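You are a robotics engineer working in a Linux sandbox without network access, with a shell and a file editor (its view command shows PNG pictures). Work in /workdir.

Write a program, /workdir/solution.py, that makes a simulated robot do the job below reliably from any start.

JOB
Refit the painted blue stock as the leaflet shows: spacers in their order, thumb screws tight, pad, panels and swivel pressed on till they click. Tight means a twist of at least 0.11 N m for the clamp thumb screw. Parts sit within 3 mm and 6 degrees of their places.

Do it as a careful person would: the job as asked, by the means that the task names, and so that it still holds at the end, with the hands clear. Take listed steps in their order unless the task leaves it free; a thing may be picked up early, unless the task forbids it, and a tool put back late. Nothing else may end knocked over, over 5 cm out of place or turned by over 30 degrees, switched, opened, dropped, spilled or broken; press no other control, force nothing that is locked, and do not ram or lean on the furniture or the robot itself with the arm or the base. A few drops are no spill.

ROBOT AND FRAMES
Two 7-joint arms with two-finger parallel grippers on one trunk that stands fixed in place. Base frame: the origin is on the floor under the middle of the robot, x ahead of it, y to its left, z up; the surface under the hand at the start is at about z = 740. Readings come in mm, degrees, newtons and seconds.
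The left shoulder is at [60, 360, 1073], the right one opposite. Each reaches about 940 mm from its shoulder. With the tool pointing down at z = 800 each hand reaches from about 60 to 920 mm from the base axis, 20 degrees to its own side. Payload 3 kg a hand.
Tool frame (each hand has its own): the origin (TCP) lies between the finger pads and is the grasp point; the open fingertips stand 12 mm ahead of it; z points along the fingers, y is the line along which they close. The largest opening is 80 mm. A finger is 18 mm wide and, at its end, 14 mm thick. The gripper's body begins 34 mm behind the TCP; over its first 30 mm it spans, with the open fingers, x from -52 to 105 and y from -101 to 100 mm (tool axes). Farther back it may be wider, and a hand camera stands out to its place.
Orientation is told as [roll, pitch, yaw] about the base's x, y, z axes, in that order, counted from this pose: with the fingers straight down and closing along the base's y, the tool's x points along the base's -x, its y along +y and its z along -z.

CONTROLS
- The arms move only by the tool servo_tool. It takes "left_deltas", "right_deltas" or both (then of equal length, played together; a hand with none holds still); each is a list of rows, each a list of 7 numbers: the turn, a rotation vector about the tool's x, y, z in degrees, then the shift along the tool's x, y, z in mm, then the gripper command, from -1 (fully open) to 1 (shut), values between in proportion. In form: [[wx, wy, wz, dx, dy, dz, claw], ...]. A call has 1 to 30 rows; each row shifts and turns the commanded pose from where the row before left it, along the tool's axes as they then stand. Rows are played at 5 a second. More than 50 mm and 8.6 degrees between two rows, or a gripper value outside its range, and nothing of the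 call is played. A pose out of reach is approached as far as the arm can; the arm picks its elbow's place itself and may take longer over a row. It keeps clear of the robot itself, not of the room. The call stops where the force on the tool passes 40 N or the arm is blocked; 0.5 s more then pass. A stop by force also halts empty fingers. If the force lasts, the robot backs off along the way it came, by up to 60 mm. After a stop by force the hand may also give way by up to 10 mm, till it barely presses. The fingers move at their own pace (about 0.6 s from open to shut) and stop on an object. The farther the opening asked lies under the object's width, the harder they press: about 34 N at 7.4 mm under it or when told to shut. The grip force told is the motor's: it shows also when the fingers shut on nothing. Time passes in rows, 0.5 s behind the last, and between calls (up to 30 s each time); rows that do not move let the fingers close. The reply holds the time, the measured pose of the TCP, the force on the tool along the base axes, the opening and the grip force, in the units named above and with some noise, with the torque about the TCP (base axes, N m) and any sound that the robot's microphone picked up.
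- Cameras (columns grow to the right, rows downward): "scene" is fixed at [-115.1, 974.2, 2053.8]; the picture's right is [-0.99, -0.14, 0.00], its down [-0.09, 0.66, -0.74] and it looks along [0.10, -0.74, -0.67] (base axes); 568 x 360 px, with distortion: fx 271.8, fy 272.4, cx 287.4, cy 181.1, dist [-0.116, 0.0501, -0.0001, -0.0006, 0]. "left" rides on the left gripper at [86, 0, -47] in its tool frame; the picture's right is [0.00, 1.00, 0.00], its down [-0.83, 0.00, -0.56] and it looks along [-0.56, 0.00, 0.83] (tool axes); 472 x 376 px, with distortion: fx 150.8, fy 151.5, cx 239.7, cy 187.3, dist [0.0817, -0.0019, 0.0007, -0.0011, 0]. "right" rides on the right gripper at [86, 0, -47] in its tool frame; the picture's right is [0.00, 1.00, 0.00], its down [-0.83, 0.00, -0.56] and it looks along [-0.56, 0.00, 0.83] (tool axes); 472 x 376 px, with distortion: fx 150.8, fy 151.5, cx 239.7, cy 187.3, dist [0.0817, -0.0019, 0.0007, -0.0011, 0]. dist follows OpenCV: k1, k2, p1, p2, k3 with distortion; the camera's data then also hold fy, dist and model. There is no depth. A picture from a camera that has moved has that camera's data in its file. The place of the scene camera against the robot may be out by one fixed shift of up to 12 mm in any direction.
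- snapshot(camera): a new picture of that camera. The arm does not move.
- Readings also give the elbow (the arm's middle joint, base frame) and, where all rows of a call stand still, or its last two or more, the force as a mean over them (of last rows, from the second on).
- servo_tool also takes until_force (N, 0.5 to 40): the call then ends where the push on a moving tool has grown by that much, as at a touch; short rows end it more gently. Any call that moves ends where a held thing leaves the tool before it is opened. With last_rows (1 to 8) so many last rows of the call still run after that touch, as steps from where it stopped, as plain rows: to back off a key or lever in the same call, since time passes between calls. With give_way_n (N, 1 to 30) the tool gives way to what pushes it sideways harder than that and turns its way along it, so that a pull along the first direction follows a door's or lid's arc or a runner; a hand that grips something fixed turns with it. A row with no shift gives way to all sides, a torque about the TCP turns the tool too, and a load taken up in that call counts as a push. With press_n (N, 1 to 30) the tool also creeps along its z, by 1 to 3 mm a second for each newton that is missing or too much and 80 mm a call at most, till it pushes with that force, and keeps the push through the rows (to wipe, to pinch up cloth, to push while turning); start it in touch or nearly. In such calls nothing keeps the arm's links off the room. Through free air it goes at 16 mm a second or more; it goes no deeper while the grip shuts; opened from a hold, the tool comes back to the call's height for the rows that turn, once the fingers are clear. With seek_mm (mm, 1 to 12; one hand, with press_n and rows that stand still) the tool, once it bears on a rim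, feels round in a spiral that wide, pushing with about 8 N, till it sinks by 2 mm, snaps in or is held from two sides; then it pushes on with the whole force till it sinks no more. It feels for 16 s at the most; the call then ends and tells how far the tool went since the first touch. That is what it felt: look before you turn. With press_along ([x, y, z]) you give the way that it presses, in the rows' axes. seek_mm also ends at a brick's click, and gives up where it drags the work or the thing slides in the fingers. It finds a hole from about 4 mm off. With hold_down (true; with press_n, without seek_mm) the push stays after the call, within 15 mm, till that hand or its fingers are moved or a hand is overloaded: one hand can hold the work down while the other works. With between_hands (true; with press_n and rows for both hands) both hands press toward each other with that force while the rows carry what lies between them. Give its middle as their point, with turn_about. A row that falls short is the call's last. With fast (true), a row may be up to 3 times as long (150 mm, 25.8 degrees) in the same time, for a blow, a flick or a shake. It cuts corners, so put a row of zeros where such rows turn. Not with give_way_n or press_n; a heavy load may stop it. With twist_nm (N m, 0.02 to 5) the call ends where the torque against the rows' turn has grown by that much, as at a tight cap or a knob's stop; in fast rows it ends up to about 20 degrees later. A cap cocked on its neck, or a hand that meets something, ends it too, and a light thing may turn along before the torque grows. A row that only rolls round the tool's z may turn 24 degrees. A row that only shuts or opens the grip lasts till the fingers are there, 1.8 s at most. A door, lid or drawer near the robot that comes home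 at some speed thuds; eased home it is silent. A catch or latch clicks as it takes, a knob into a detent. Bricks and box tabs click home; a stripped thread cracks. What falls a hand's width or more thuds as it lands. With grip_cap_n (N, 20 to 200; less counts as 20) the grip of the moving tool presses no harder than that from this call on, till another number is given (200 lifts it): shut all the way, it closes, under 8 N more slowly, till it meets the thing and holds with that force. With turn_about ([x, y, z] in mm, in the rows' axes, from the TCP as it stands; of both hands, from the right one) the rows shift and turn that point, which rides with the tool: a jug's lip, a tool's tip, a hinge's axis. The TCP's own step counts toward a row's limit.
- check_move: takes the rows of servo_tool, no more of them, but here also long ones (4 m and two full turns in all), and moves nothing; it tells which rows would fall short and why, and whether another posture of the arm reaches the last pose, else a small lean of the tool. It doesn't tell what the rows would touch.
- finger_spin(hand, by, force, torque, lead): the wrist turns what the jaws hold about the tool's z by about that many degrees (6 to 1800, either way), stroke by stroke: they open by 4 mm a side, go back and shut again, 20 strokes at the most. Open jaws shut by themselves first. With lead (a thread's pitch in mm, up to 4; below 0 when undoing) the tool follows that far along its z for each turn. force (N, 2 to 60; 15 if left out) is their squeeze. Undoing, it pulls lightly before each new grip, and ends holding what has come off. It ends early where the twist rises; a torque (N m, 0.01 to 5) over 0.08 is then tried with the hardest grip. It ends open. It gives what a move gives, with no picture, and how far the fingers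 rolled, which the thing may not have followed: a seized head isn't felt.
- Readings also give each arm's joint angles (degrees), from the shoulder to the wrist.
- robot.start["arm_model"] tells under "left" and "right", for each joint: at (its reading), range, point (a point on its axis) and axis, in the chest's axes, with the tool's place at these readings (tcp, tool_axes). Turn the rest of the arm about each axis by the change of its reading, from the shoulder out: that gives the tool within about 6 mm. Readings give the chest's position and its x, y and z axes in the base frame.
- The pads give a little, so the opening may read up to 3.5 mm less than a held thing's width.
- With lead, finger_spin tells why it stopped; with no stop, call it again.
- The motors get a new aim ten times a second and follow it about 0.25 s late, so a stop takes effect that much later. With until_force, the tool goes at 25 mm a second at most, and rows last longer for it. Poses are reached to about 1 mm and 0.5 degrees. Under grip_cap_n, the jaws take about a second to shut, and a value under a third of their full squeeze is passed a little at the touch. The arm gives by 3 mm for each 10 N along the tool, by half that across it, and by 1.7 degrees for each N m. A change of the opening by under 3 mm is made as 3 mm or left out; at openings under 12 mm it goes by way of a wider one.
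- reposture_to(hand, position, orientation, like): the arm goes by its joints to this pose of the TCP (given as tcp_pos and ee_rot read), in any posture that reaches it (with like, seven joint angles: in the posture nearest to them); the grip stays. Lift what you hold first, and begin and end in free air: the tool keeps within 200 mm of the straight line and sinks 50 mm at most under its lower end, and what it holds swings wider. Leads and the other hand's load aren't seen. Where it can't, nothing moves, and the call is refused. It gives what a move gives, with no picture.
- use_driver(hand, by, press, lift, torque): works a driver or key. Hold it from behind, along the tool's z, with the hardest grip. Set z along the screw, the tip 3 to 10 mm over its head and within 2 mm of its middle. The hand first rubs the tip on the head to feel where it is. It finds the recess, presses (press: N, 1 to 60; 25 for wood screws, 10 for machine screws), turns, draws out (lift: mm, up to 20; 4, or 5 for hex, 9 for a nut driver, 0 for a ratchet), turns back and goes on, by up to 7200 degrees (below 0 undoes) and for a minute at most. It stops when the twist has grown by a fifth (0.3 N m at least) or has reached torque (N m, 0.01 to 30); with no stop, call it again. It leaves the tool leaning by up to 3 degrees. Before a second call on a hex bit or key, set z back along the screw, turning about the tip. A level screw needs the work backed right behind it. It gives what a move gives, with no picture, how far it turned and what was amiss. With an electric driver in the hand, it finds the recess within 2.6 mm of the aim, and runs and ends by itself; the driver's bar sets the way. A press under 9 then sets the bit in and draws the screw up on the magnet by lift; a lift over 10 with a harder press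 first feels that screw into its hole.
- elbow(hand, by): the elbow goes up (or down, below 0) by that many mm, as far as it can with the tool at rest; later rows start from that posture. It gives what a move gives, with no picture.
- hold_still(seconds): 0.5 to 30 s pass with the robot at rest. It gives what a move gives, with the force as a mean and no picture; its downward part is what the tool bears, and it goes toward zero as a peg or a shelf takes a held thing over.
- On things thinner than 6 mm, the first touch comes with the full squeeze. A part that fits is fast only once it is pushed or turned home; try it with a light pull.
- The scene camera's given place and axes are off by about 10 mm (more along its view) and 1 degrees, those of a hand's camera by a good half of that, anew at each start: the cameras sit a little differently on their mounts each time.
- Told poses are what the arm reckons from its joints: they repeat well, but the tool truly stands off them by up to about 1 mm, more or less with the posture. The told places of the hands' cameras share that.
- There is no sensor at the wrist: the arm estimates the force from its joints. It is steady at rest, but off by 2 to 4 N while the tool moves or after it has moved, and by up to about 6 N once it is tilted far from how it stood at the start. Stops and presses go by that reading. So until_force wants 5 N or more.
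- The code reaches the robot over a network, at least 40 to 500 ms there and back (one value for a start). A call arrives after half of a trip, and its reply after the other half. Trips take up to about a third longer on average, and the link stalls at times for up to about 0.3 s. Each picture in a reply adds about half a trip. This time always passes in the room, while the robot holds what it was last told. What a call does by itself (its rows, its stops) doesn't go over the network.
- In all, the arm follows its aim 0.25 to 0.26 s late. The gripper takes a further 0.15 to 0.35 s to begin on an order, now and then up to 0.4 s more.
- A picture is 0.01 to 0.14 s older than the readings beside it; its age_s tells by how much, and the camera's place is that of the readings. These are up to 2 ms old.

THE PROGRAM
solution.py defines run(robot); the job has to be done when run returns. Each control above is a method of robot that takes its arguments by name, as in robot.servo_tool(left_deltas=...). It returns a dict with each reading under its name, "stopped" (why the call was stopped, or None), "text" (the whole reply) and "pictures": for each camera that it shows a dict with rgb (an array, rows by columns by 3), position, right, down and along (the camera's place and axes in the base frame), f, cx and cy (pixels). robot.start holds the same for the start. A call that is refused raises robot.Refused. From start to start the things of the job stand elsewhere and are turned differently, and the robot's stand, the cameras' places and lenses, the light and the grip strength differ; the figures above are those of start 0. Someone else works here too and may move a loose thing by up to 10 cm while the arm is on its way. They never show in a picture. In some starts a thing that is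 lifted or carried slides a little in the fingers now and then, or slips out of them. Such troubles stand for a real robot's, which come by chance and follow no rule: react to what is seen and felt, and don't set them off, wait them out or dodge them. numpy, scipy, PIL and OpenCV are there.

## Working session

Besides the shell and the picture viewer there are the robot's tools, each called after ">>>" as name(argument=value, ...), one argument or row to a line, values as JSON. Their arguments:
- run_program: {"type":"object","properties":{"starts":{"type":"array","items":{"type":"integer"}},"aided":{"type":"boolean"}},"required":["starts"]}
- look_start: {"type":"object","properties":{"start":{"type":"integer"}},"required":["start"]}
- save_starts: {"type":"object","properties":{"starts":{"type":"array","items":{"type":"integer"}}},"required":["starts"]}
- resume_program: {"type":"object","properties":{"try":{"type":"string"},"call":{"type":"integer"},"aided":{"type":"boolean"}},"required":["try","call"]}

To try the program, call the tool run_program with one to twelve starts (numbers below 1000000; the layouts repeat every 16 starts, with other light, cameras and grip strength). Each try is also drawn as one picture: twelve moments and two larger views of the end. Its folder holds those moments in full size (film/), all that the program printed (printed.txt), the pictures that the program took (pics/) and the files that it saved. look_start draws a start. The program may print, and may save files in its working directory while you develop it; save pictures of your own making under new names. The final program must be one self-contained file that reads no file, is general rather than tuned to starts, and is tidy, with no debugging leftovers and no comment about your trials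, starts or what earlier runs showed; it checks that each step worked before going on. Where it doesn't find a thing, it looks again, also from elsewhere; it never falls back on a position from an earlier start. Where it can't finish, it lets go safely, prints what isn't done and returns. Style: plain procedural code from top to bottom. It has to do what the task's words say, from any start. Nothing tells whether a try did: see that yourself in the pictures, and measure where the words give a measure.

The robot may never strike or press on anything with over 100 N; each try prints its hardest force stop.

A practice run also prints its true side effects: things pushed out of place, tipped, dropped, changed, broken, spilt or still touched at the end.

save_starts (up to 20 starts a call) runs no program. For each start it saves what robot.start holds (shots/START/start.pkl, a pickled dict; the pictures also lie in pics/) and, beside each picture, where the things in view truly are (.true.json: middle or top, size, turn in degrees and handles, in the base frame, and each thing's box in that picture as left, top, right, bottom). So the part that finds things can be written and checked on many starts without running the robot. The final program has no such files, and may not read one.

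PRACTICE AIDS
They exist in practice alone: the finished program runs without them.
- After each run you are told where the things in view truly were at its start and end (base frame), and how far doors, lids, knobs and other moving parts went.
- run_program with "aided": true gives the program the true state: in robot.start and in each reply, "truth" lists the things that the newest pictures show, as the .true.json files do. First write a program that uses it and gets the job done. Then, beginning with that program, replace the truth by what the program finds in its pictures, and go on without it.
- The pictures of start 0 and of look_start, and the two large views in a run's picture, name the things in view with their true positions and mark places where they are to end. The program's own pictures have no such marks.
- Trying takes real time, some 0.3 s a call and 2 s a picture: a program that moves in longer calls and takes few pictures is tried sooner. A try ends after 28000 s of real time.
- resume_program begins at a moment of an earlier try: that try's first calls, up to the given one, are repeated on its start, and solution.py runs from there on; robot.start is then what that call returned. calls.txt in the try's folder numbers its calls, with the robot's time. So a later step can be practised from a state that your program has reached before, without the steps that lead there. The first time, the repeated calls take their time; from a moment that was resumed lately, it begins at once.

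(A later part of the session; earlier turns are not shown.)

```bash
cd /workdir; cat src/e_scene* src/f_plan*
```

```text
# ---------------------------------------------------------------- finding things in pictures

CORNER, EXTENT = vec(-330, -660), vec(780, 1280)
TABLE_FRONT, TABLE_END = -240.0, -578.0
GOOD = 0.2


def bench(p, R=np.eye(3)):
    """Pose in the base frame of a pose in the bench frame."""
    return chain(S["bench"], (np.asarray(p, float), R))


def on_bench(points):
    return at(inverse(S["bench"]), points)


def seat(name):
    return chain(S["stock"], (vec(*PARTS[name]["seat"]), np.eye(3)))


def grid(height, cell):
    """Points of a level grid over the bench; its rows run along y."""
    rows, columns = np.indices((EXTENT[::-1] / cell).astype(int))
    return np.dstack([CORNER[0] + cell * columns, CORNER[1] + cell * rows, np.full(rows.shape, height)])


def floor_under(p):
    x, y, _ = on_bench(p)
    low, high = WORK_BOARD.min(0), WORK_BOARD.max(0)
    return BOARD if low[0] < x < high[0] and low[1] < y < high[1] else TABLE


def likeness(view, colour):
    """How much each pixel looks like this colour, from 0 to 1."""
    if colour not in view["maps"]:
        red, green, blue = np.moveaxis(view["rgb"] / S["white"][view["camera"]], -1, 0)
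        warmth = (red - blue) / (red + blue + 0.1)
        ramps = {"blue": [(-warmth - 0.15) / 0.15],
                 "dark": [(0.9 - red) / 0.2, (0.01 - warmth) / 0.06, (warmth + 0.4) / 0.1],
                 "grey": [(0.0 - warmth) / 0.06, (warmth + 0.4) / 0.1, (1.3 - red) / 0.2],
                 "white": [(blue - 0.9) / 0.2, (0.01 - warmth) / 0.04, (warmth + 0.3) / 0.1],
                 "paper": [(0.11 - warmth) / 0.08],
                 "orange": [((red - green) / (red + green + 0.1) - 0.17) / 0.08]}[colour]
        view["maps"][colour] = np.prod(np.clip(ramps, 0, 1), axis=0).astype(np.float32)
    return view["maps"][colour]


def laid_out(view, colour, plane, mask):
    """A colour's likeness on the points of a plane, and where the picture shows them."""
    uv = project(view, plane)
    seen = sample(mask, uv, 1) == 0
    return sample(likeness(view, colour), uv) * seen, seen


def match(image, pieces, turns, cell):
    """For each cell, the best agreement of the image with the pieces' footprint, and the index of its turn."""
    size = int((np.linalg.norm(np.vstack(pieces), axis=1).max() + 16) / cell)
    scores = []
    for R in turns:
        inside = np.zeros((2 * size + 1, 2 * size + 1), np.uint8)
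        for piece in pieces:
            hull = cv2.convexHull(((piece @ R.T)[:, :2] / cell + size).astype(np.float32))
            cv2.fillConvexPoly(inside, np.round(hull * 8).astype(np.int32), 1, shift=3)
        distance = cv2.distanceTransform(1 - inside, cv2.DIST_L2, 3) * cell
        ring = (distance > 6) & (distance < 15)
        kernel = (inside / inside.sum() - 0.8 * ring / ring.sum()).astype(np.float32)
        scores.append(cv2.filter2D(image.astype(np.float32), -1, kernel, borderType=cv2.BORDER_CONSTANT))
    return np.max(scores, 0), np.argmax(scores, 0)


def spot_stock(views):
    """Rough pose of the stock from pictures of the whole table, and how well it matched."""
    plane = grid(TOP - 8, 4.0) + 560 * X
    turns = [turn(yaw * Z) for yaw in range(-30, 31, 5)]
    best = (None, 0.0)
    for view in views:
        score, which = match(laid_out(view, "blue", plane, covered(view))[0], STOCK["pieces"][:-2], turns, 4.0)
        cell = np.unravel_index(score.argmax(), score.shape)
        if score[cell] > best[1]:
            best = (vec(*plane[cell][:2], AXIS), turns[which[cell]]), score[cell]
    return best


def board_colour(views):
    strip = at(S["bench"], box(np.arange(-195, -85, 5), np.arange(-490, 350, 5), (BOARD,)))
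    colours = []
    for view in views:
        uv = project(view, strip)
        colours.append(sample(view["rgb"], uv)[0][sample(covered(view), uv, 1)[0] == 0])
    return np.median(np.vstack(colours), axis=0)


def spot_leaflet(views):
    """Pose of the middle of the leaning leaflet's foot, and how well it matched."""
    plane = grid(TABLE, 4.0)
    paper, seen = np.sum([laid_out(view, "paper", at(S["bench"], plane), covered(view, standing()))
                          for view in views], axis=0)
    turns = [turn(yaw * Z) for yaw in np.arange(-27, 27.1, 1.5)]
    score, which = match(paper / np.maximum(seen, 1) * (plane[..., 0] > 116), [box((-4, 20), (-210, 210), (0,))], turns, 4.0)
    score *= (plane[..., 0] < 280) & (abs(plane[..., 1] + 50) < 220)
    cell = np.unravel_index(score.argmax(), score.shape)
    return bench(vec(plane[cell][0] - 12, plane[cell][1], 0), turns[which[cell]]), score[cell]


def on_stock(name, pose):
    """Whether a part in this pose is on its way into its seat, or in it."""
    x, y, z = at(inverse(seat(name)), pose[0])
    return {"plate": abs(x) < 6 and -36 < y < 4 and abs(z) < 4, "cheek": -42 < x < 4 and abs(y) < 5 and abs(z) < 8,
            }.get(PARTS[name]["kind"], math.hypot(x, y) < 4 and -4 < z < 9)


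def standing(*left_out):
    """The stock, its pegs and all parts that lie somewhere, as (shape, pose) pairs."""
    parts = [(PARTS[name], pose) for name, pose in S["poses"].items() if name not in left_out]
    return [(STOCK, S["stock"]), (dict(pieces=PEGS), S["bench"]), *parts]


def masks_for(name, pose, views):
    """What hides a part or could be taken for it. The stock does neither to a part that sits on its top."""
    things = standing(name)[int(pose[0][2] > TOP - 4):]
    return [covered(view, things) for view in views]


def resting_turns(name):
    """Ways in which a part may lie: the turns to match from above, and the tilts to try with each."""
    kind = PARTS[name]["kind"]
    if kind == "screw":
        return [np.eye(3)], [turn(yaw * Z) @ turn(80 * Y) for yaw in range(0, 360, 40)]
    tilts = {"cheek": [(0, 0, 0), (0, 0, 180)],
             "panel": [(0, 0, 0), (20, 0, 0), (-20, 0, 0), (0, 20, 0), (0, -20, 0)]}.get(kind, [(0, 0, 0)])
    return [turn(yaw * Z) for yaw in range(-84, 90, 12)], [turn(vec(*tilt)) for tilt in tilts]


def candidates(name, views, count):
    """Likely poses of a part, from matching its footprint with each picture laid onto the bench."""
    shape, turns = PARTS[name], resting_turns(name)[0]
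    plane = grid(765.0, 3.0)
    x, y = plane[..., 0], plane[..., 1]
    leaflet = at(inverse(S["leaflet"]), at(S["bench"], plane))
    bare = (x > TABLE_FRONT) & (y > TABLE_END) & (y < 480) & ((y < 415) | (x < 50)) & (x < 260)
    bare &= (leaflet[..., 0] < 0) | (abs(leaflet[..., 1]) > 215)
    found = []
    for view in views:
        camera = on_bench(eye(view)[0])
        steep = np.linalg.norm(plane - camera, axis=2) < 1.5 * (camera[2] - 765) + 30
        image = laid_out(view, shape["colour"], at(S["bench"], plane), covered(view, standing(name)))[0] * bare
        score, which = match(image, shape["pieces"][:1], turns, 3.0)
        for cell in map(tuple, np.argwhere((score > 0.3) & (score == cv2.dilate(score, np.ones((11, 11), np.uint8))) & steep)):
            ray = plane[cell] - camera
            height = floor_under(at(S["bench"], plane[cell])) + (19 if shape["kind"] in ("cheek", "plate") else 12)
            found.append((score[cell], bench(camera + ray * (height - camera[2]) / ray[2], turns[which[cell]])))
    poses = []
    for _, pose in sorted(found, key=lambda entry: -entry[0]):
        if all(np.linalg.norm(pose[0] - known[0]) > 18 for known in poses):
            poses.append(pose)
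    return poses[:count]


def agreement(shape, pose, views, masks):
    """Share of the silhouette that has the part's colour, less what spills over round it; None if it is hidden."""
    inside, around = [], []
    for view, hidden in zip(views, masks):
        body = paint(view, np.zeros_like(hidden), shape["pieces"][:1], pose)
        whole = paint(view, body.copy(), shape["pieces"][1:], pose)
        ring = cv2.dilate(whole, np.ones((9, 9), np.uint8)) > cv2.dilate(whole, np.ones((5, 5), np.uint8))
        inside.append(likeness(view, shape["colour"])[(hidden == 0) & (body > 0)])
        around.append(likeness(view, shape["colour"])[(hidden == 0) & ring])
    inside, around = np.concatenate(inside), np.concatenate(around)
    return inside.mean() - 0.7 * around.mean() if min(len(inside), len(around)) > 30 else None


def supported(name, pose):
    """Whether a part could rest in this pose: neither sunk into the bench nor hanging in the air."""
    if on_stock(name, pose):
        return True
    points = at(pose, PARTS[name]["points"])
    sunk = max(floor_under(p) - p[2] for p in points[np.argsort(points[:, 2])[:8]])
    return sunk < 6 and clearance(widened(height_map(name), 4), pose, PARTS[name]["hull"]) < 5


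def best_fit(name, guesses, views):
    """Fits a part from each guess. Returns the best pose and its score."""
    shape = PARTS[name]
    near = sorted(views, key=lambda view: np.linalg.norm(eye(view)[0] - guesses[0][0]))[:3]
    masks = masks_for(name, guesses[0], near)
    play = vec(6, 6, 5, 15, 15, 15) if shape["kind"] in ("screw", "panel") else vec(6, 6, 3, 1.5, 4, 8)
    rough = sorted((fit(shape, guess, near, masks, play, (7, 5, 4, 2.5)) for guess in guesses), key=lambda r: -r[1])
    fine = [fit(shape, pose, near, masks, play, (3, 2, 1.5)) for pose, _ in rough[:3]]
    return max(((pose, support * (agreement(shape, pose, near, masks) or 0) * (1 if supported(name, pose) else 0.5))
                for pose, support in fine), key=lambda result: result[1])


def recognise(name, views, count=4):
    """The best pose for a part anywhere in these pictures, and its score."""
    tilts = resting_turns(name)[1]
    results = [best_fit(name, [(p, R @ tilt) for tilt in tilts], views) for p, R in candidates(name, views, count)]
    return max(results, key=lambda result: result[1], default=(None, 0.0))


# ---------------------------------------------------------------- keeping clear

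CELL = 2.0
LOOSE_TOP = 791.0
WRIST_RANGE = (-195.0, 100.0)
REACH, STEEPEST = 800.0, 54.0
BUTT_ZONE = box((-200, 125), (-268, -160), (BOARD,))
COMB_ZONE = box((-240, -40), (-150, 0), (BOARD,))


def enter(heights, piece):
    """Raises a height map to the top of a convex piece given in the bench frame."""
    hull = cv2.convexHull(((piece[:, :2] - CORNER) / CELL).astype(np.float32))
    layer = cv2.fillConvexPoly(np.zeros_like(heights), np.round(hull * 8).astype(np.int32), piece[:, 2].max(), shift=3)
    np.maximum(heights, layer, out=heights)


def height_map(*left_out):
    heights = np.full((EXTENT[::-1] / CELL).astype(int), TABLE, np.float32)
    fixed = [(dict(pieces=[WORK_BOARD, *FIXTURES, *NEIGHBOUR]), S["bench"]), (dict(pieces=LEAFLET), S["leaflet"])]
    for shape, pose in fixed + standing(*left_out):
        for piece in shape["pieces"]:
            enter(heights, on_bench(at(pose, piece)))
    return heights


def widened(heights, margin):
    size = 2 * round(margin / CELL) + 1
    return cv2.dilate(heights, cv2.getStructuringElement(cv2.MORPH_ELLIPSE, (size, size)))


def margin_maps(*left_out):
    """Height maps from roomy to tight, each with the cost of needing it."""
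    heights = height_map(*left_out)
    return [(widened(heights, 8), 0.0), (widened(heights, 4), 3.0), (heights, 10.0)]


def under(heights, pose, points):
    """The map's values under points that ride on a pose, and the points' own heights."""
    local = at(chain(inverse(S["bench"]), pose), points)
    cells = np.clip(np.round((local[:, :2] - CORNER) / CELL), 0, EXTENT / CELL - 1).astype(int)
    return heights[cells[:, 1], cells[:, 0]], local[:, 2]


def clearance(heights, pose, points):
    below, own = under(heights, pose, points)
    return (own - below).min()


def from_shoulder(hand, pose):
    return at(pose, vec(0, 0, -215)) - vec(60, 360 * SIDE[hand], 1073)


def wrist_angle(hand, pose, yaw):
    """Rough reading of the last joint for a pose whose yaw is counted without wrapping."""
    return SIDE[hand] * (yaw - heading(from_shoulder(hand, pose)))


def unwrapped_yaw(hand, pose, near=np.mean(WRIST_RANGE)):
    yaw = lean_and_yaw(pose[1])[1]
    return min((yaw - 360, yaw, yaw + 360), key=lambda y: abs(wrist_angle(hand, pose, y) - near))


def strain(hand, pose):
    """Cost of a tool pose for the arm: infinite where it is likely out of reach."""
    lean = math.degrees(math.acos(np.clip(-pose[1][2, 2], -1, 1)))
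    reach = np.linalg.norm(from_shoulder(hand, pose))
    if lean > STEEPEST or reach > REACH:
        return math.inf
    wrist = wrist_angle(hand, pose, unwrapped_yaw(hand, pose))
    spare = min(wrist - WRIST_RANGE[0], WRIST_RANGE[1] - wrist)
    return lean / 12 + max(0, reach - 760) / 10 + max(0, 60 - spare) / 15 if spare > 0 else math.inf


def awkwardness(maps, hand, pose, points):
    """Cost of a tool pose among the things on the bench: infinite where the hand does not fit."""
    cost = strain(hand, pose)
    if cost == math.inf or clearance(maps[-1][0], pose, points) < 0.7:
        return math.inf
    return cost + next(extra for heights, extra in maps if clearance(heights, pose, points) >= 0.7)


def route(hand, start, yaw, end):
    """Poses from start, whose unwrapped yaw is given, to end, with the wrist turning its free way."""
    turned = unwrapped_yaw(hand, end) - yaw
    leans = lean_and_yaw(start[1])[0], lean_and_yaw(end[1])[0]
    count = max(1, math.ceil(abs(turned) / 40))
    return [(start[0] + share * (end[0] - start[0]),
             upright(yaw + share * turned, *(leans[0] + share * (leans[1] - leans[0]))[:2]))
            for share in np.arange(count + 1) / count]


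def present_yaw(hand):
    return unwrapped_yaw(hand, S["command"][hand], S["reply"][hand + "_joint angles"][6])


def free_height(hand, poses, jaws):
    """Height of the TCP at which the hand and its load pass over everything along these poses."""
    heights = np.maximum(widened(height_map(), 14), LOOSE_TOP)
    points = hand_points(jaws, S["jaws"][hand])
    if hand in S["held"]:
        name, held = S["held"][hand][:2]
        points = np.vstack([points, at(held, PARTS[name]["hull"])])
    between = list(poses)
    for a, b in zip(poses, poses[1:]):
        count = math.ceil(np.linalg.norm(b[0] - a[0]) / 20) + 3
        between += [(a[0] + (b[0] - a[0]) * i / count, turn(angle_of(b[1] @ a[1].T) * i / count) @ a[1]) for i in range(count)]
    return max(pose[0][2] + 12 - clearance(heights, pose, points) for pose in between)


def raised(pose, height):
    return vec(*pose[0][:2], max(pose[0][2], height)), pose[1]


def reachable(hand, poses):
    """Asks the robot whether the arm can visit these poses in turn, coming from above."""
    path, yaw = [S["command"][hand]], present_yaw(hand)
    for pose in poses:
        path += route(hand, raised(path[-1], 860), yaw, raised(pose, 860)) + [pose]
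        yaw = unwrapped_yaw(hand, pose)
    rows = [r for a, b in zip(path, path[1:]) for r in rows_between(hand, a, b, 300.0, 60.0)]
    return S["robot"].check_move(**{hand + "_deltas": rows[:30]})["text"].startswith("every row")


def travel(hand, p, R, jaws=None):
    """Goes through the free air over the bench to a pose, or to the lowest safe place above it."""
    end = (np.asarray(p, float), R)
    jaws = S["jaws"][hand] if jaws is None else jaws
    pace = 25.0 if hand in S["held"] else 45.0
    across = route(hand, S["command"][hand], present_yaw(hand), end)
    height = free_height(hand, across, jaws)
    across, end = [raised(pose, height) for pose in across], raised(end, free_height(hand, [end], jaws))
    stopped = across[0][0][2] > tool(hand)[0][2] + 2 and move(hand, across[0][0], S["command"][hand][1], step=pace)
    stopped = stopped or move(hand, across[-1][0], R, jaws, pace, via=across[1:-1])
    if not stopped and np.linalg.norm(tool(hand)[0] - end[0]) > 2:
        stopped = move(hand, *end, step=pace)
    if stopped:
        check_grip(hand)
        raise Trouble("the %s arm was stopped on its way" % hand)
    if np.linalg.norm(tool(hand)[0] - end[0]) > 4 or np.linalg.norm(angle_of(R.T @ tool(hand)[1])) > 3:
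        raise Trouble("the %s arm does not reach" % hand)


def lower(hand, p, R, jaws=None):
    """Travels to above a pose and sinks to it, ready to stop at a touch."""
    travel(hand, p, R, jaws)
    if settle(hand, p, R, guard=9, step=5):
        raise Trouble("the %s hand met something on its way down" % hand)


def parked(hand):
    return abs(tool(hand)[0][1] - 500 * SIDE[hand]) < 5 and tool(hand)[0][2] > 980


def park(hand):
    if not parked(hand):
        travel(hand, vec(450, 500 * SIDE[hand], 1000), upright())


# ---------------------------------------------------------------- choosing grips

def twins(name, pose):
    """The poses in which a symmetric part looks the same."""
    return [pose] + [(pose[0], pose[1] @ spin) for spin in PARTS[name]["spins"]]


def grasps(name):
    """Ways to hold a part: the tool's pose in the part's axes, the hand's points, a cost, and whether it suits the seat."""
    shape = PARTS[name]
    if "grasps" not in shape:
        shape["grasps"] = []
        screw = shape["kind"] == "screw"
        cants = (0, -7, 7, -14, 14) if shape["kind"] == "panel" else (0,)
        angles = np.arange(-180, 180, 7.5) if screw else np.arange(-45, 46, 7.5)
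        spares = (19, 12) if shape["kind"] in ("plate", "cheek") else (14, 8)
        for (across, centre, width, cost), spare in itertools.product(shape["grips"], spares):
            points = hand_points(width + spare, width)
            for side, angle, cant, back in itertools.product((1, -1), angles, cants, (-2, 0, 2, 4, 7)):
                y = side * across
                z = turn(-angle * y) @ -Z
                R = np.c_[np.cross(y, z), y, z] @ turn(cant * X)
                pose = (centre - back * R[:, 2], R)
                shallow = back + width / 2 * math.sin(math.radians(abs(cant)))
                if (screw or shallow <= 4) and at(inverse(pose), shape["points"])[:, 2].min() > -31:
                    shape["grasps"].append(dict(
                        pose=pose, width=width, jaws=width + spare, points=points, cant=cant,
                        cost=cost + abs(back) + abs(cant) / 2 + (0 if screw else abs(angle) / 6) + 1.5 * (spares[0] - spare),
                        final=shape["angles"][0] <= angle <= shape["angles"][1] and abs(cant) < 10))
    return shape["grasps"]


def ranked(maps, hand, pose, choices, extra=lambda grasp: 0.0):
    """The grasps that can be taken on a part in this pose, as (cost, grasp), the cheapest first."""
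    costs = []
    for grasp in choices:
        tool_pose = chain(pose, grasp["pose"])
        if abs(tool_pose[1][2, 1]) < 0.5 and tool_pose[1][2, 2] < -0.5:
            cost = grasp["cost"] + awkwardness(maps, hand, tool_pose, grasp["points"])
            costs.append((cost + extra(grasp) if cost < math.inf else cost, grasp))
    return sorted((entry for entry in costs if entry[0] < math.inf), key=lambda entry: entry[0])


def deliveries(maps, hand, name, grip_pose, points):
    """For a part held thus, the tool poses that put it into its seat, as (cost, pose), the cheapest first."""
    costs = []
    for p, R in twins(name, seat(name)):
        tool_pose = chain((p, R), grip_pose)
        letting_go = tool_pose[0] + S["stock"][1] @ PARTS[name]["clear"], tool_pose[1]
        costs.append((awkwardness(maps, hand, letting_go, points), tool_pose))
    return sorted((entry for entry in costs if entry[0] < math.inf), key=lambda entry: entry[0])


def final_grasps(maps, hand, name):
    """The grasps with which a part can be put into its seat, each with the best tool pose there."""
    found = [(grasp, deliveries(maps, hand, name, grasp["pose"], grasp["points"])) for grasp in grasps(name) if grasp["final"]]
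    return [dict(grasp, cost=grasp["cost"] + ways[0][0], delivery=ways[0][1]) for grasp, ways in found if ways]


def direct_grasp(hand, name, *ignored):
    maps, pose = margin_maps(name, *ignored), S["poses"][name]
    for cost, grasp in ranked(maps, hand, pose, final_grasps(maps, hand, name))[:12]:
        if reachable(hand, [chain(pose, grasp["pose"]), grasp["delivery"]]):
            return grasp
    return None


def free_floor(heights, name):
    """For each cell, how far it is from anything but bare board outside the zones where the hands have yet to work."""
    taken = heights.copy()
    for zone in zones_to_keep(name):
        enter(taken, zone + Z)
    return cv2.distanceTransform((taken == BOARD).astype(np.uint8), cv2.DIST_L2, 3) * CELL


def zones_to_keep(name):
    butt = [BUTT_ZONE] if "recoil pad" not in S["done"] else []
    return butt + ([COMB_ZONE] if name != "cheek rest" and SCREWS[1] not in S["done"] else [])


def relocation(hand, name, away=0.0, *ignored):
    """A grasp and a free place on the board from which the part can be taken straight to its seat."""
    shape, pose = PARTS[name], S["poses"][name]
    maps = margin_maps(name, *ignored)
    first = [dict(grasp, cost=cost) for cost, grasp in ranked(maps, hand, pose, grasps(name))[:60]]
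    second, floor = final_grasps(maps, hand, name), free_floor(maps[-1][0], name)
    rest = shape.get("rest", np.eye(3))
    height = BOARD - (shape["points"] @ rest.T)[:, 2].min()
    places = []
    for x, y, yaw in itertools.product(range(-180, 100, 20), range(-480, 350, 25), range(0, 360, 45)):
        place = bench(vec(x, y, height), turn(yaw * Z) @ rest)
        distance = np.linalg.norm(place[0] - pose[0])
        if distance >= away and under(floor, place, shape["hull"])[0].min() > 8:
            places.append(((distance + np.linalg.norm(place[0] - seat(name)[0])) / 80, place))
    plans = []
    for cost, place in sorted(places, key=lambda entry: entry[0])[:300 if first else 0]:
        onward = ranked(maps, hand, place, second)
        for there, grasp in ranked(maps, hand, place, first)[:1] if onward else ():
            plans.append((cost + there + onward[0][0], grasp, place))
        if len(plans) >= 40:
            break
    for _, grasp, place in sorted(plans, key=lambda plan: plan[0])[:12]:
        if reachable(hand, [chain(pose, grasp["pose"]), chain(place, grasp["pose"])]):
            return grasp, place
    return None
```

```bash
cd /workdir; cat src/g_look* src/h_handle*
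```

```text
# ---------------------------------------------------------------- looking

STOCK_SIGHTS = ((0, 0, 0, 210), (60, 0, 0, 210), (0, 0, -25, 200), (0, -25, 0, 170), (-60, 0, 15, 190),
                (-120, 0, 0, 210), (-180, 0, -45, 210))
STATIONS = {"left": ((-130, 80, 15), (20, 130, 0), (20, 330, 0), (-130, 310, 15)),
            "right": ((-130, -140, 15), (20, -300, 0), (-130, -400, 15))}
CLOSE_PLACES = ((-15, 55, 125), (-70, 0, 125), (-15, -55, 125))
BIG_FIRST = ("cheek rest", "recoil pad", *SPACERS, "carbon panel", "rubber panel", *SCREWS, "swivel")


def camera_pose(hand, place, R):
    """Tool pose with the camera at this place, or as much higher as is safe."""
    pose = (place - R @ CAMERA, R)
    return raised(pose, free_height(hand, [pose], 80))


def look(hand, pose):
    """A list with the picture from this tool pose; it is empty where the arm does not reach."""
    if strain(hand, pose) == math.inf or not reachable(hand, [pose]):
        return []
    travel(hand, *pose, 80)
    shift(hand, 0.0, rest=1)
    return [snap(hand)]


def close_views(hand, centre):
    """Pictures of a point from three sides, with the hand turned the way that lets it come nearest."""
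    def cost(poses):
        return sum(min(strain(hand, pose), 60) + (pose[0][2] - centre[2]) / 4 for pose in poses)

    choices = [[camera_pose(hand, centre + turn(yaw * Z) @ place, upright(yaw, 0, pitch)) for place in CLOSE_PLACES]
               for yaw, pitch in ((0, 0), (0, -12), (50, 0), (-50, 0), (95, 0), (-95, 0))]
    poses = min(choices, key=cost)
    nearest_first = sorted((poses, poses[::-1]), key=lambda order: np.linalg.norm(order[0][0] - tool(hand)[0]))[0]
    views = [view for pose in nearest_first for view in look(hand, pose)]
    if len(views) < 2:
        raise Trouble("the %s hand cannot get a close look" % hand)
    return views


def place_bench(stock):
    S["stock"] = stock
    S["bench"] = stock[0] * vec(1, 1, 0), turn(heading(stock[1][:, 0]) * Z)
    S["leaflet"], S["leaflet score"] = bench(vec(125, -50, 0)), 0.3


def find_stock():
    start = S["robot"].start["pictures"]
    views = [view_of(start[hand], hand, tool=tool(hand), jaws=opening(hand)) for hand in HANDS if hand in start]
    for hand, y in (("left", 150), ("right", -150), ("left", 350), ("right", -350), (None, None)):
        pose, score = spot_stock(views)
        if score > 0.5:
            return place_bench(pose)
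        if hand:
            move(other(hand), vec(450, -500 * SIDE[hand], 1100), upright())
            move(hand, vec(520, y, 1100), upright(), rest=1)
            views = [snap(hand)]
    raise Trouble("the stock is nowhere to be seen")


def calibrate(hand):
    """Finds how the hand's camera sits on its mount, and the stock with it, from all round the stock."""
    park(other(hand))
    for attempt in range(3):
        target = at(S["stock"], vec(0, -52 + (40 - 15 * attempt) * SIDE[hand], 19))
        turns = [(upright(SIDE[hand] * yaw, SIDE[hand] * roll, pitch), far) for yaw, roll, pitch, far in STOCK_SIGHTS]
        views = [view for R, far in turns for view in look(hand, camera_pose(hand, target - far * R @ SIGHT, R))]
        S["mount"][hand], S["white"][hand] = np.zeros(6), board_colour(views)
        rough = spot_stock(views[:1])[0] or S["stock"]
        pose, support = fit(STOCK, rough, views, [covered(view) for view in views], vec(5, 5, 2, 0.5, 0.5, 2),
                            (10, 8, 6, 4, 2.5, 1.5, 1.5, 1.5), mount_play=5)
        if support > 0.6:
            return place_bench(pose)
    raise Trouble("the %s camera could not be checked against the stock" % hand)


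def loose():
    return [name for name in BIG_FIRST if name in S["poses"] and name not in S["done"]]


def forget_missing(views, names):
    """Forgets the places of parts that these pictures show to be gone. Returns whether there were any."""
    gone = []
    for name in names:
        pose = S["poses"][name]
        near = [view for view in views if np.linalg.norm(eye(view)[0] - pose[0]) < 1.5 * (eye(view)[0] - pose[0])[2]]
        share = agreement(PARTS[name], pose, near, masks_for(name, pose, near)) if near else None
        if share is not None and share < 0.08:
            gone.append(name)
    for name in gone:
        del S["poses"][name]
    return bool(gone)


def survey():
    """Looks over the whole bench for the leaflet and for the parts that are not where they were."""
    views, S["stale"] = [], False
    for hand in sorted(HANDS, key=lambda hand: abs(tool(hand)[0][1])):
        park(other(hand))
        for x, y, pitch in STATIONS[hand]:
            views += look(hand, camera_pose(hand, bench(vec(x, y, 985))[0], upright(0, 0, pitch)))
    leaflet, score = spot_leaflet(views)
    if score > S["leaflet score"]:
        S["leaflet"], S["leaflet score"] = leaflet, score
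    forget_missing(views, [name for name in loose() if name != "swivel"])
    for name in BIG_FIRST:
        if name not in S["poses"]:
            pose, score = recognise(name, views)
            if score > GOOD / 2:
                S["poses"][name] = pose


def refit_stock(views):
    """Updates the stock's pose; the parts on it ride along."""
    masks = [covered(view, standing()[1:]) for view in views]
    pose, support = fit(STOCK, S["stock"], views, masks, vec(3, 3, 1, 0.3, 0.3, 2), (7, 5, 3, 2, 1.5, 1.5))
    if support < 0.5:
        raise Trouble("the stock is not where it was")
    for name, part in S["poses"].items():
        if on_stock(name, part):
            S["poses"][name] = chain(pose, chain(inverse(S["stock"]), part))
    S["stock"] = pose


def look_at_seat(hand, name):
    views = close_views(hand, at(S["stock"], vec(0, np.clip(PARTS[name]["seat"][1], -150, 60), 25)))
    refit_stock(views)
    if forget_missing(views, [name for name in loose() if PARTS[name]["kind"] not in ("swivel", "plate")]):
        raise Trouble("a part has been moved")
    return views


def measure(name, views):
    """Refines a part's pose from close pictures. Returns whether it was there."""
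    known = S["poses"][name]
    guesses = [known]
    if not on_stock(name, known) and PARTS[name]["kind"] in ("screw", "panel", "cheek"):
        level = turn((heading(known[1][:, 0]) if PARTS[name]["kind"] != "screw" else 0) * Z)
        guesses += [(known[0], level @ tilt) for tilt in resting_turns(name)[1]]
    pose, score = best_fit(name, guesses, views)
    if score < GOOD:
        del S["poses"][name]
        return False
    if PARTS[name]["kind"] == "screw" and abs(pose[1][2, 2]) < 0.9:
        across = unit(np.cross(pose[1][:, 2], Z))
        pose = pose[0], np.c_[np.cross(across, pose[1][:, 2]), across, pose[1][:, 2]]
    S["poses"][name] = pose
    return True


def locate(hand, name):
    """Measures a part from close by, following it where it lies a little way off."""
    for _ in range(3):
        expected = S["poses"][name][0]
        try:
            views = close_views(hand, expected)
        except Trouble:
            del S["poses"][name]
            raise
        if not measure(name, views):
            pose, score = recognise(name, views)
            if score < GOOD / 2:
                break
            S["poses"][name] = pose
        elif np.linalg.norm(S["poses"][name][0] - expected) < 25:
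            return
    S["poses"].pop(name, None)
    raise Trouble("the %s is not where it was" % name)


def look_in_hand(hand):
    """Refines the pose of the held part between the fingers, where it may have slid."""
    check_grip(hand)
    name, held = S["held"][hand][:2]
    if PARTS[name]["kind"] == "plate":
        return
    view = snap(hand)
    view.update(told=chain(inverse(view["tool"]), view["told"]), tool=(np.zeros(3), np.eye(3)))
    roll = 5 if PARTS[name]["kind"] == "panel" else 0.7
    fits = [fit(PARTS[name], (held[0] + slide * Z, held[1]), [view], [covered(view)], vec(0.6, 0.5, 2.5, roll, 2.5, 1),
                (4, 2.5, 1.5, 1.5)) for slide in (0, 3.5, 7)]
    pose, support = max(fits, key=lambda result: result[1] - 0.01 * np.linalg.norm(result[0][0] - held[0]))
    if support > 0.35:
        S["held"][hand][1] = pose


# ---------------------------------------------------------------- handling parts

def hand_for(name):
    """The hand that reaches both the part and its seat the more easily."""
    if PARTS[name]["kind"] == "plate":
        return "right"
    places = [(S["poses"][name][0] + 20 * Z, DOWN), (seat(name)[0] + 20 * Z, DOWN)]
    return min(HANDS, key=lambda hand: max(np.linalg.norm(from_shoulder(hand, place)) for place in places)
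               - 60 * (hand == ("right" if name == "cheek rest" else "left")))


def pick(hand, name, grasp):
    p, R = chain(S["poses"][name], grasp["pose"])
    travel(hand, p, R, grasp["jaws"])
    if name != "swivel" and forget_missing([snap(hand)], [name]):
        raise Trouble("the %s has been moved" % name)
    if settle(hand, p, R, guard=9, step=5):
        raise Trouble("the fingers met something beside the %s" % name)
    width = grip(hand, 0)
    if abs(width - grasp["width"]) > 3.5:
        grip(hand, grasp["jaws"])
        raise Trouble("the %s was not gripped well" % name)
    S["held"][hand] = [name, inverse(grasp["pose"]), width, S["poses"].pop(name)]
    if shift(hand, 12 * Z, step=4):
        check_grip(hand)
        raise Trouble("the %s did not come up" % name)


def holding_pose(hand, pose):
    """Where the tool has to be for the held part to be in this pose."""
    return chain(pose, inverse(S["held"][hand][1]))


def let_go(hand, spread=12.0, aside=0 * Z):
    name, held, width = S["held"].pop(hand)[:3]
    S["poses"][name] = chain(tool(hand), held)
    S["jaws"][hand] = width + spread
    shift(hand, 0.0, rest=4)
    if aside.any():
        shift(hand, aside)
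    shift(hand, 25 * Z, step=8)


def touch_down(hand, pose):
    """Brings the held part down until it bears on what it is to lie on in this pose."""
    travel(hand, *holding_pose(hand, pose))
    look_in_hand(hand)
    p, R = holding_pose(hand, pose)
    if settle(hand, p + 8 * Z, R, guard=9, step=5):
        check_grip(hand)
        raise Trouble("something is in the way of the %s" % S["held"][hand][0])
    feel(hand, -14 * Z)
    check_grip(hand)


def set_aside(name, away=0.0):
    """Lays a part where it is out of the way and from where it can go straight to its seat."""
    hand = hand_for(name)
    park(other(hand))
    locate(hand, name)
    plan = relocation(hand, name, away)
    if plan is None:
        raise Trouble("there is no way to move the %s" % name)
    carry(hand, name, *plan)


def carry(hand, name, grasp, place):
    pick(hand, name, grasp)
    touch_down(hand, place)
    let_go(hand)


def clear_zone(zone, name):
    low, high = zone.min(0)[:2], zone.max(0)[:2]
    for stray in loose()[::-1]:
        pose = S["poses"][stray]
        points = on_bench(at(pose, PARTS[stray]["hull"]))[:, :2]
        if stray != name and not on_stock(stray, pose) and ((points > low) & (points < high)).all(1).any():
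            set_aside(stray)


def fetch(hand, name):
    """Takes up a part in a grip that suits its seat; where there is none, it is first laid down otherwise."""
    for _ in range(4):
        locate(hand, name)
        grasp = direct_grasp(hand, name)
        if grasp:
            return pick(hand, name, grasp)
        plan = relocation(hand, name)
        if plan:
            carry(hand, name, *plan)
            continue
        near = sorted(loose(), key=lambda stray: np.linalg.norm(S["poses"][stray][0] - S["poses"][name][0]))[1:4]
        blocking = [stray for stray in near if "home" not in PARTS[stray]
                    and (direct_grasp(hand, name, stray) or relocation(hand, name, 0.0, stray))]
        if not blocking:
            break
        set_aside(blocking[0], 120.0)
        park(other(hand))
    raise Trouble("the %s cannot be gripped for its seat" % name)


def withdraw():
    """After a mishap: lays back what is still held and takes the hands up."""
    for hand in HANDS:
        take_pose_as_aim(hand)
        if hand in S["held"] and abs(opening(hand) - S["held"][hand][2]) > 3:
            name, held, _, origin = S["held"].pop(hand)
            p, R = chain(tool(hand), held)
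            S["poses"][name] = origin if np.linalg.norm((p - origin[0])[:2]) < 30 else (vec(p[0], p[1], origin[0][2]), R)
        if hand in S["held"]:
            try:
                touch_down(hand, S["held"][hand][3])
            except Trouble:
                feel(hand, -70 * Z, step=3)
            let_go(hand)
        shift(hand, max(0.0, 865 - tool(hand)[0][2]) * Z, step=10)
    if not parked("right"):
        park("left")
```

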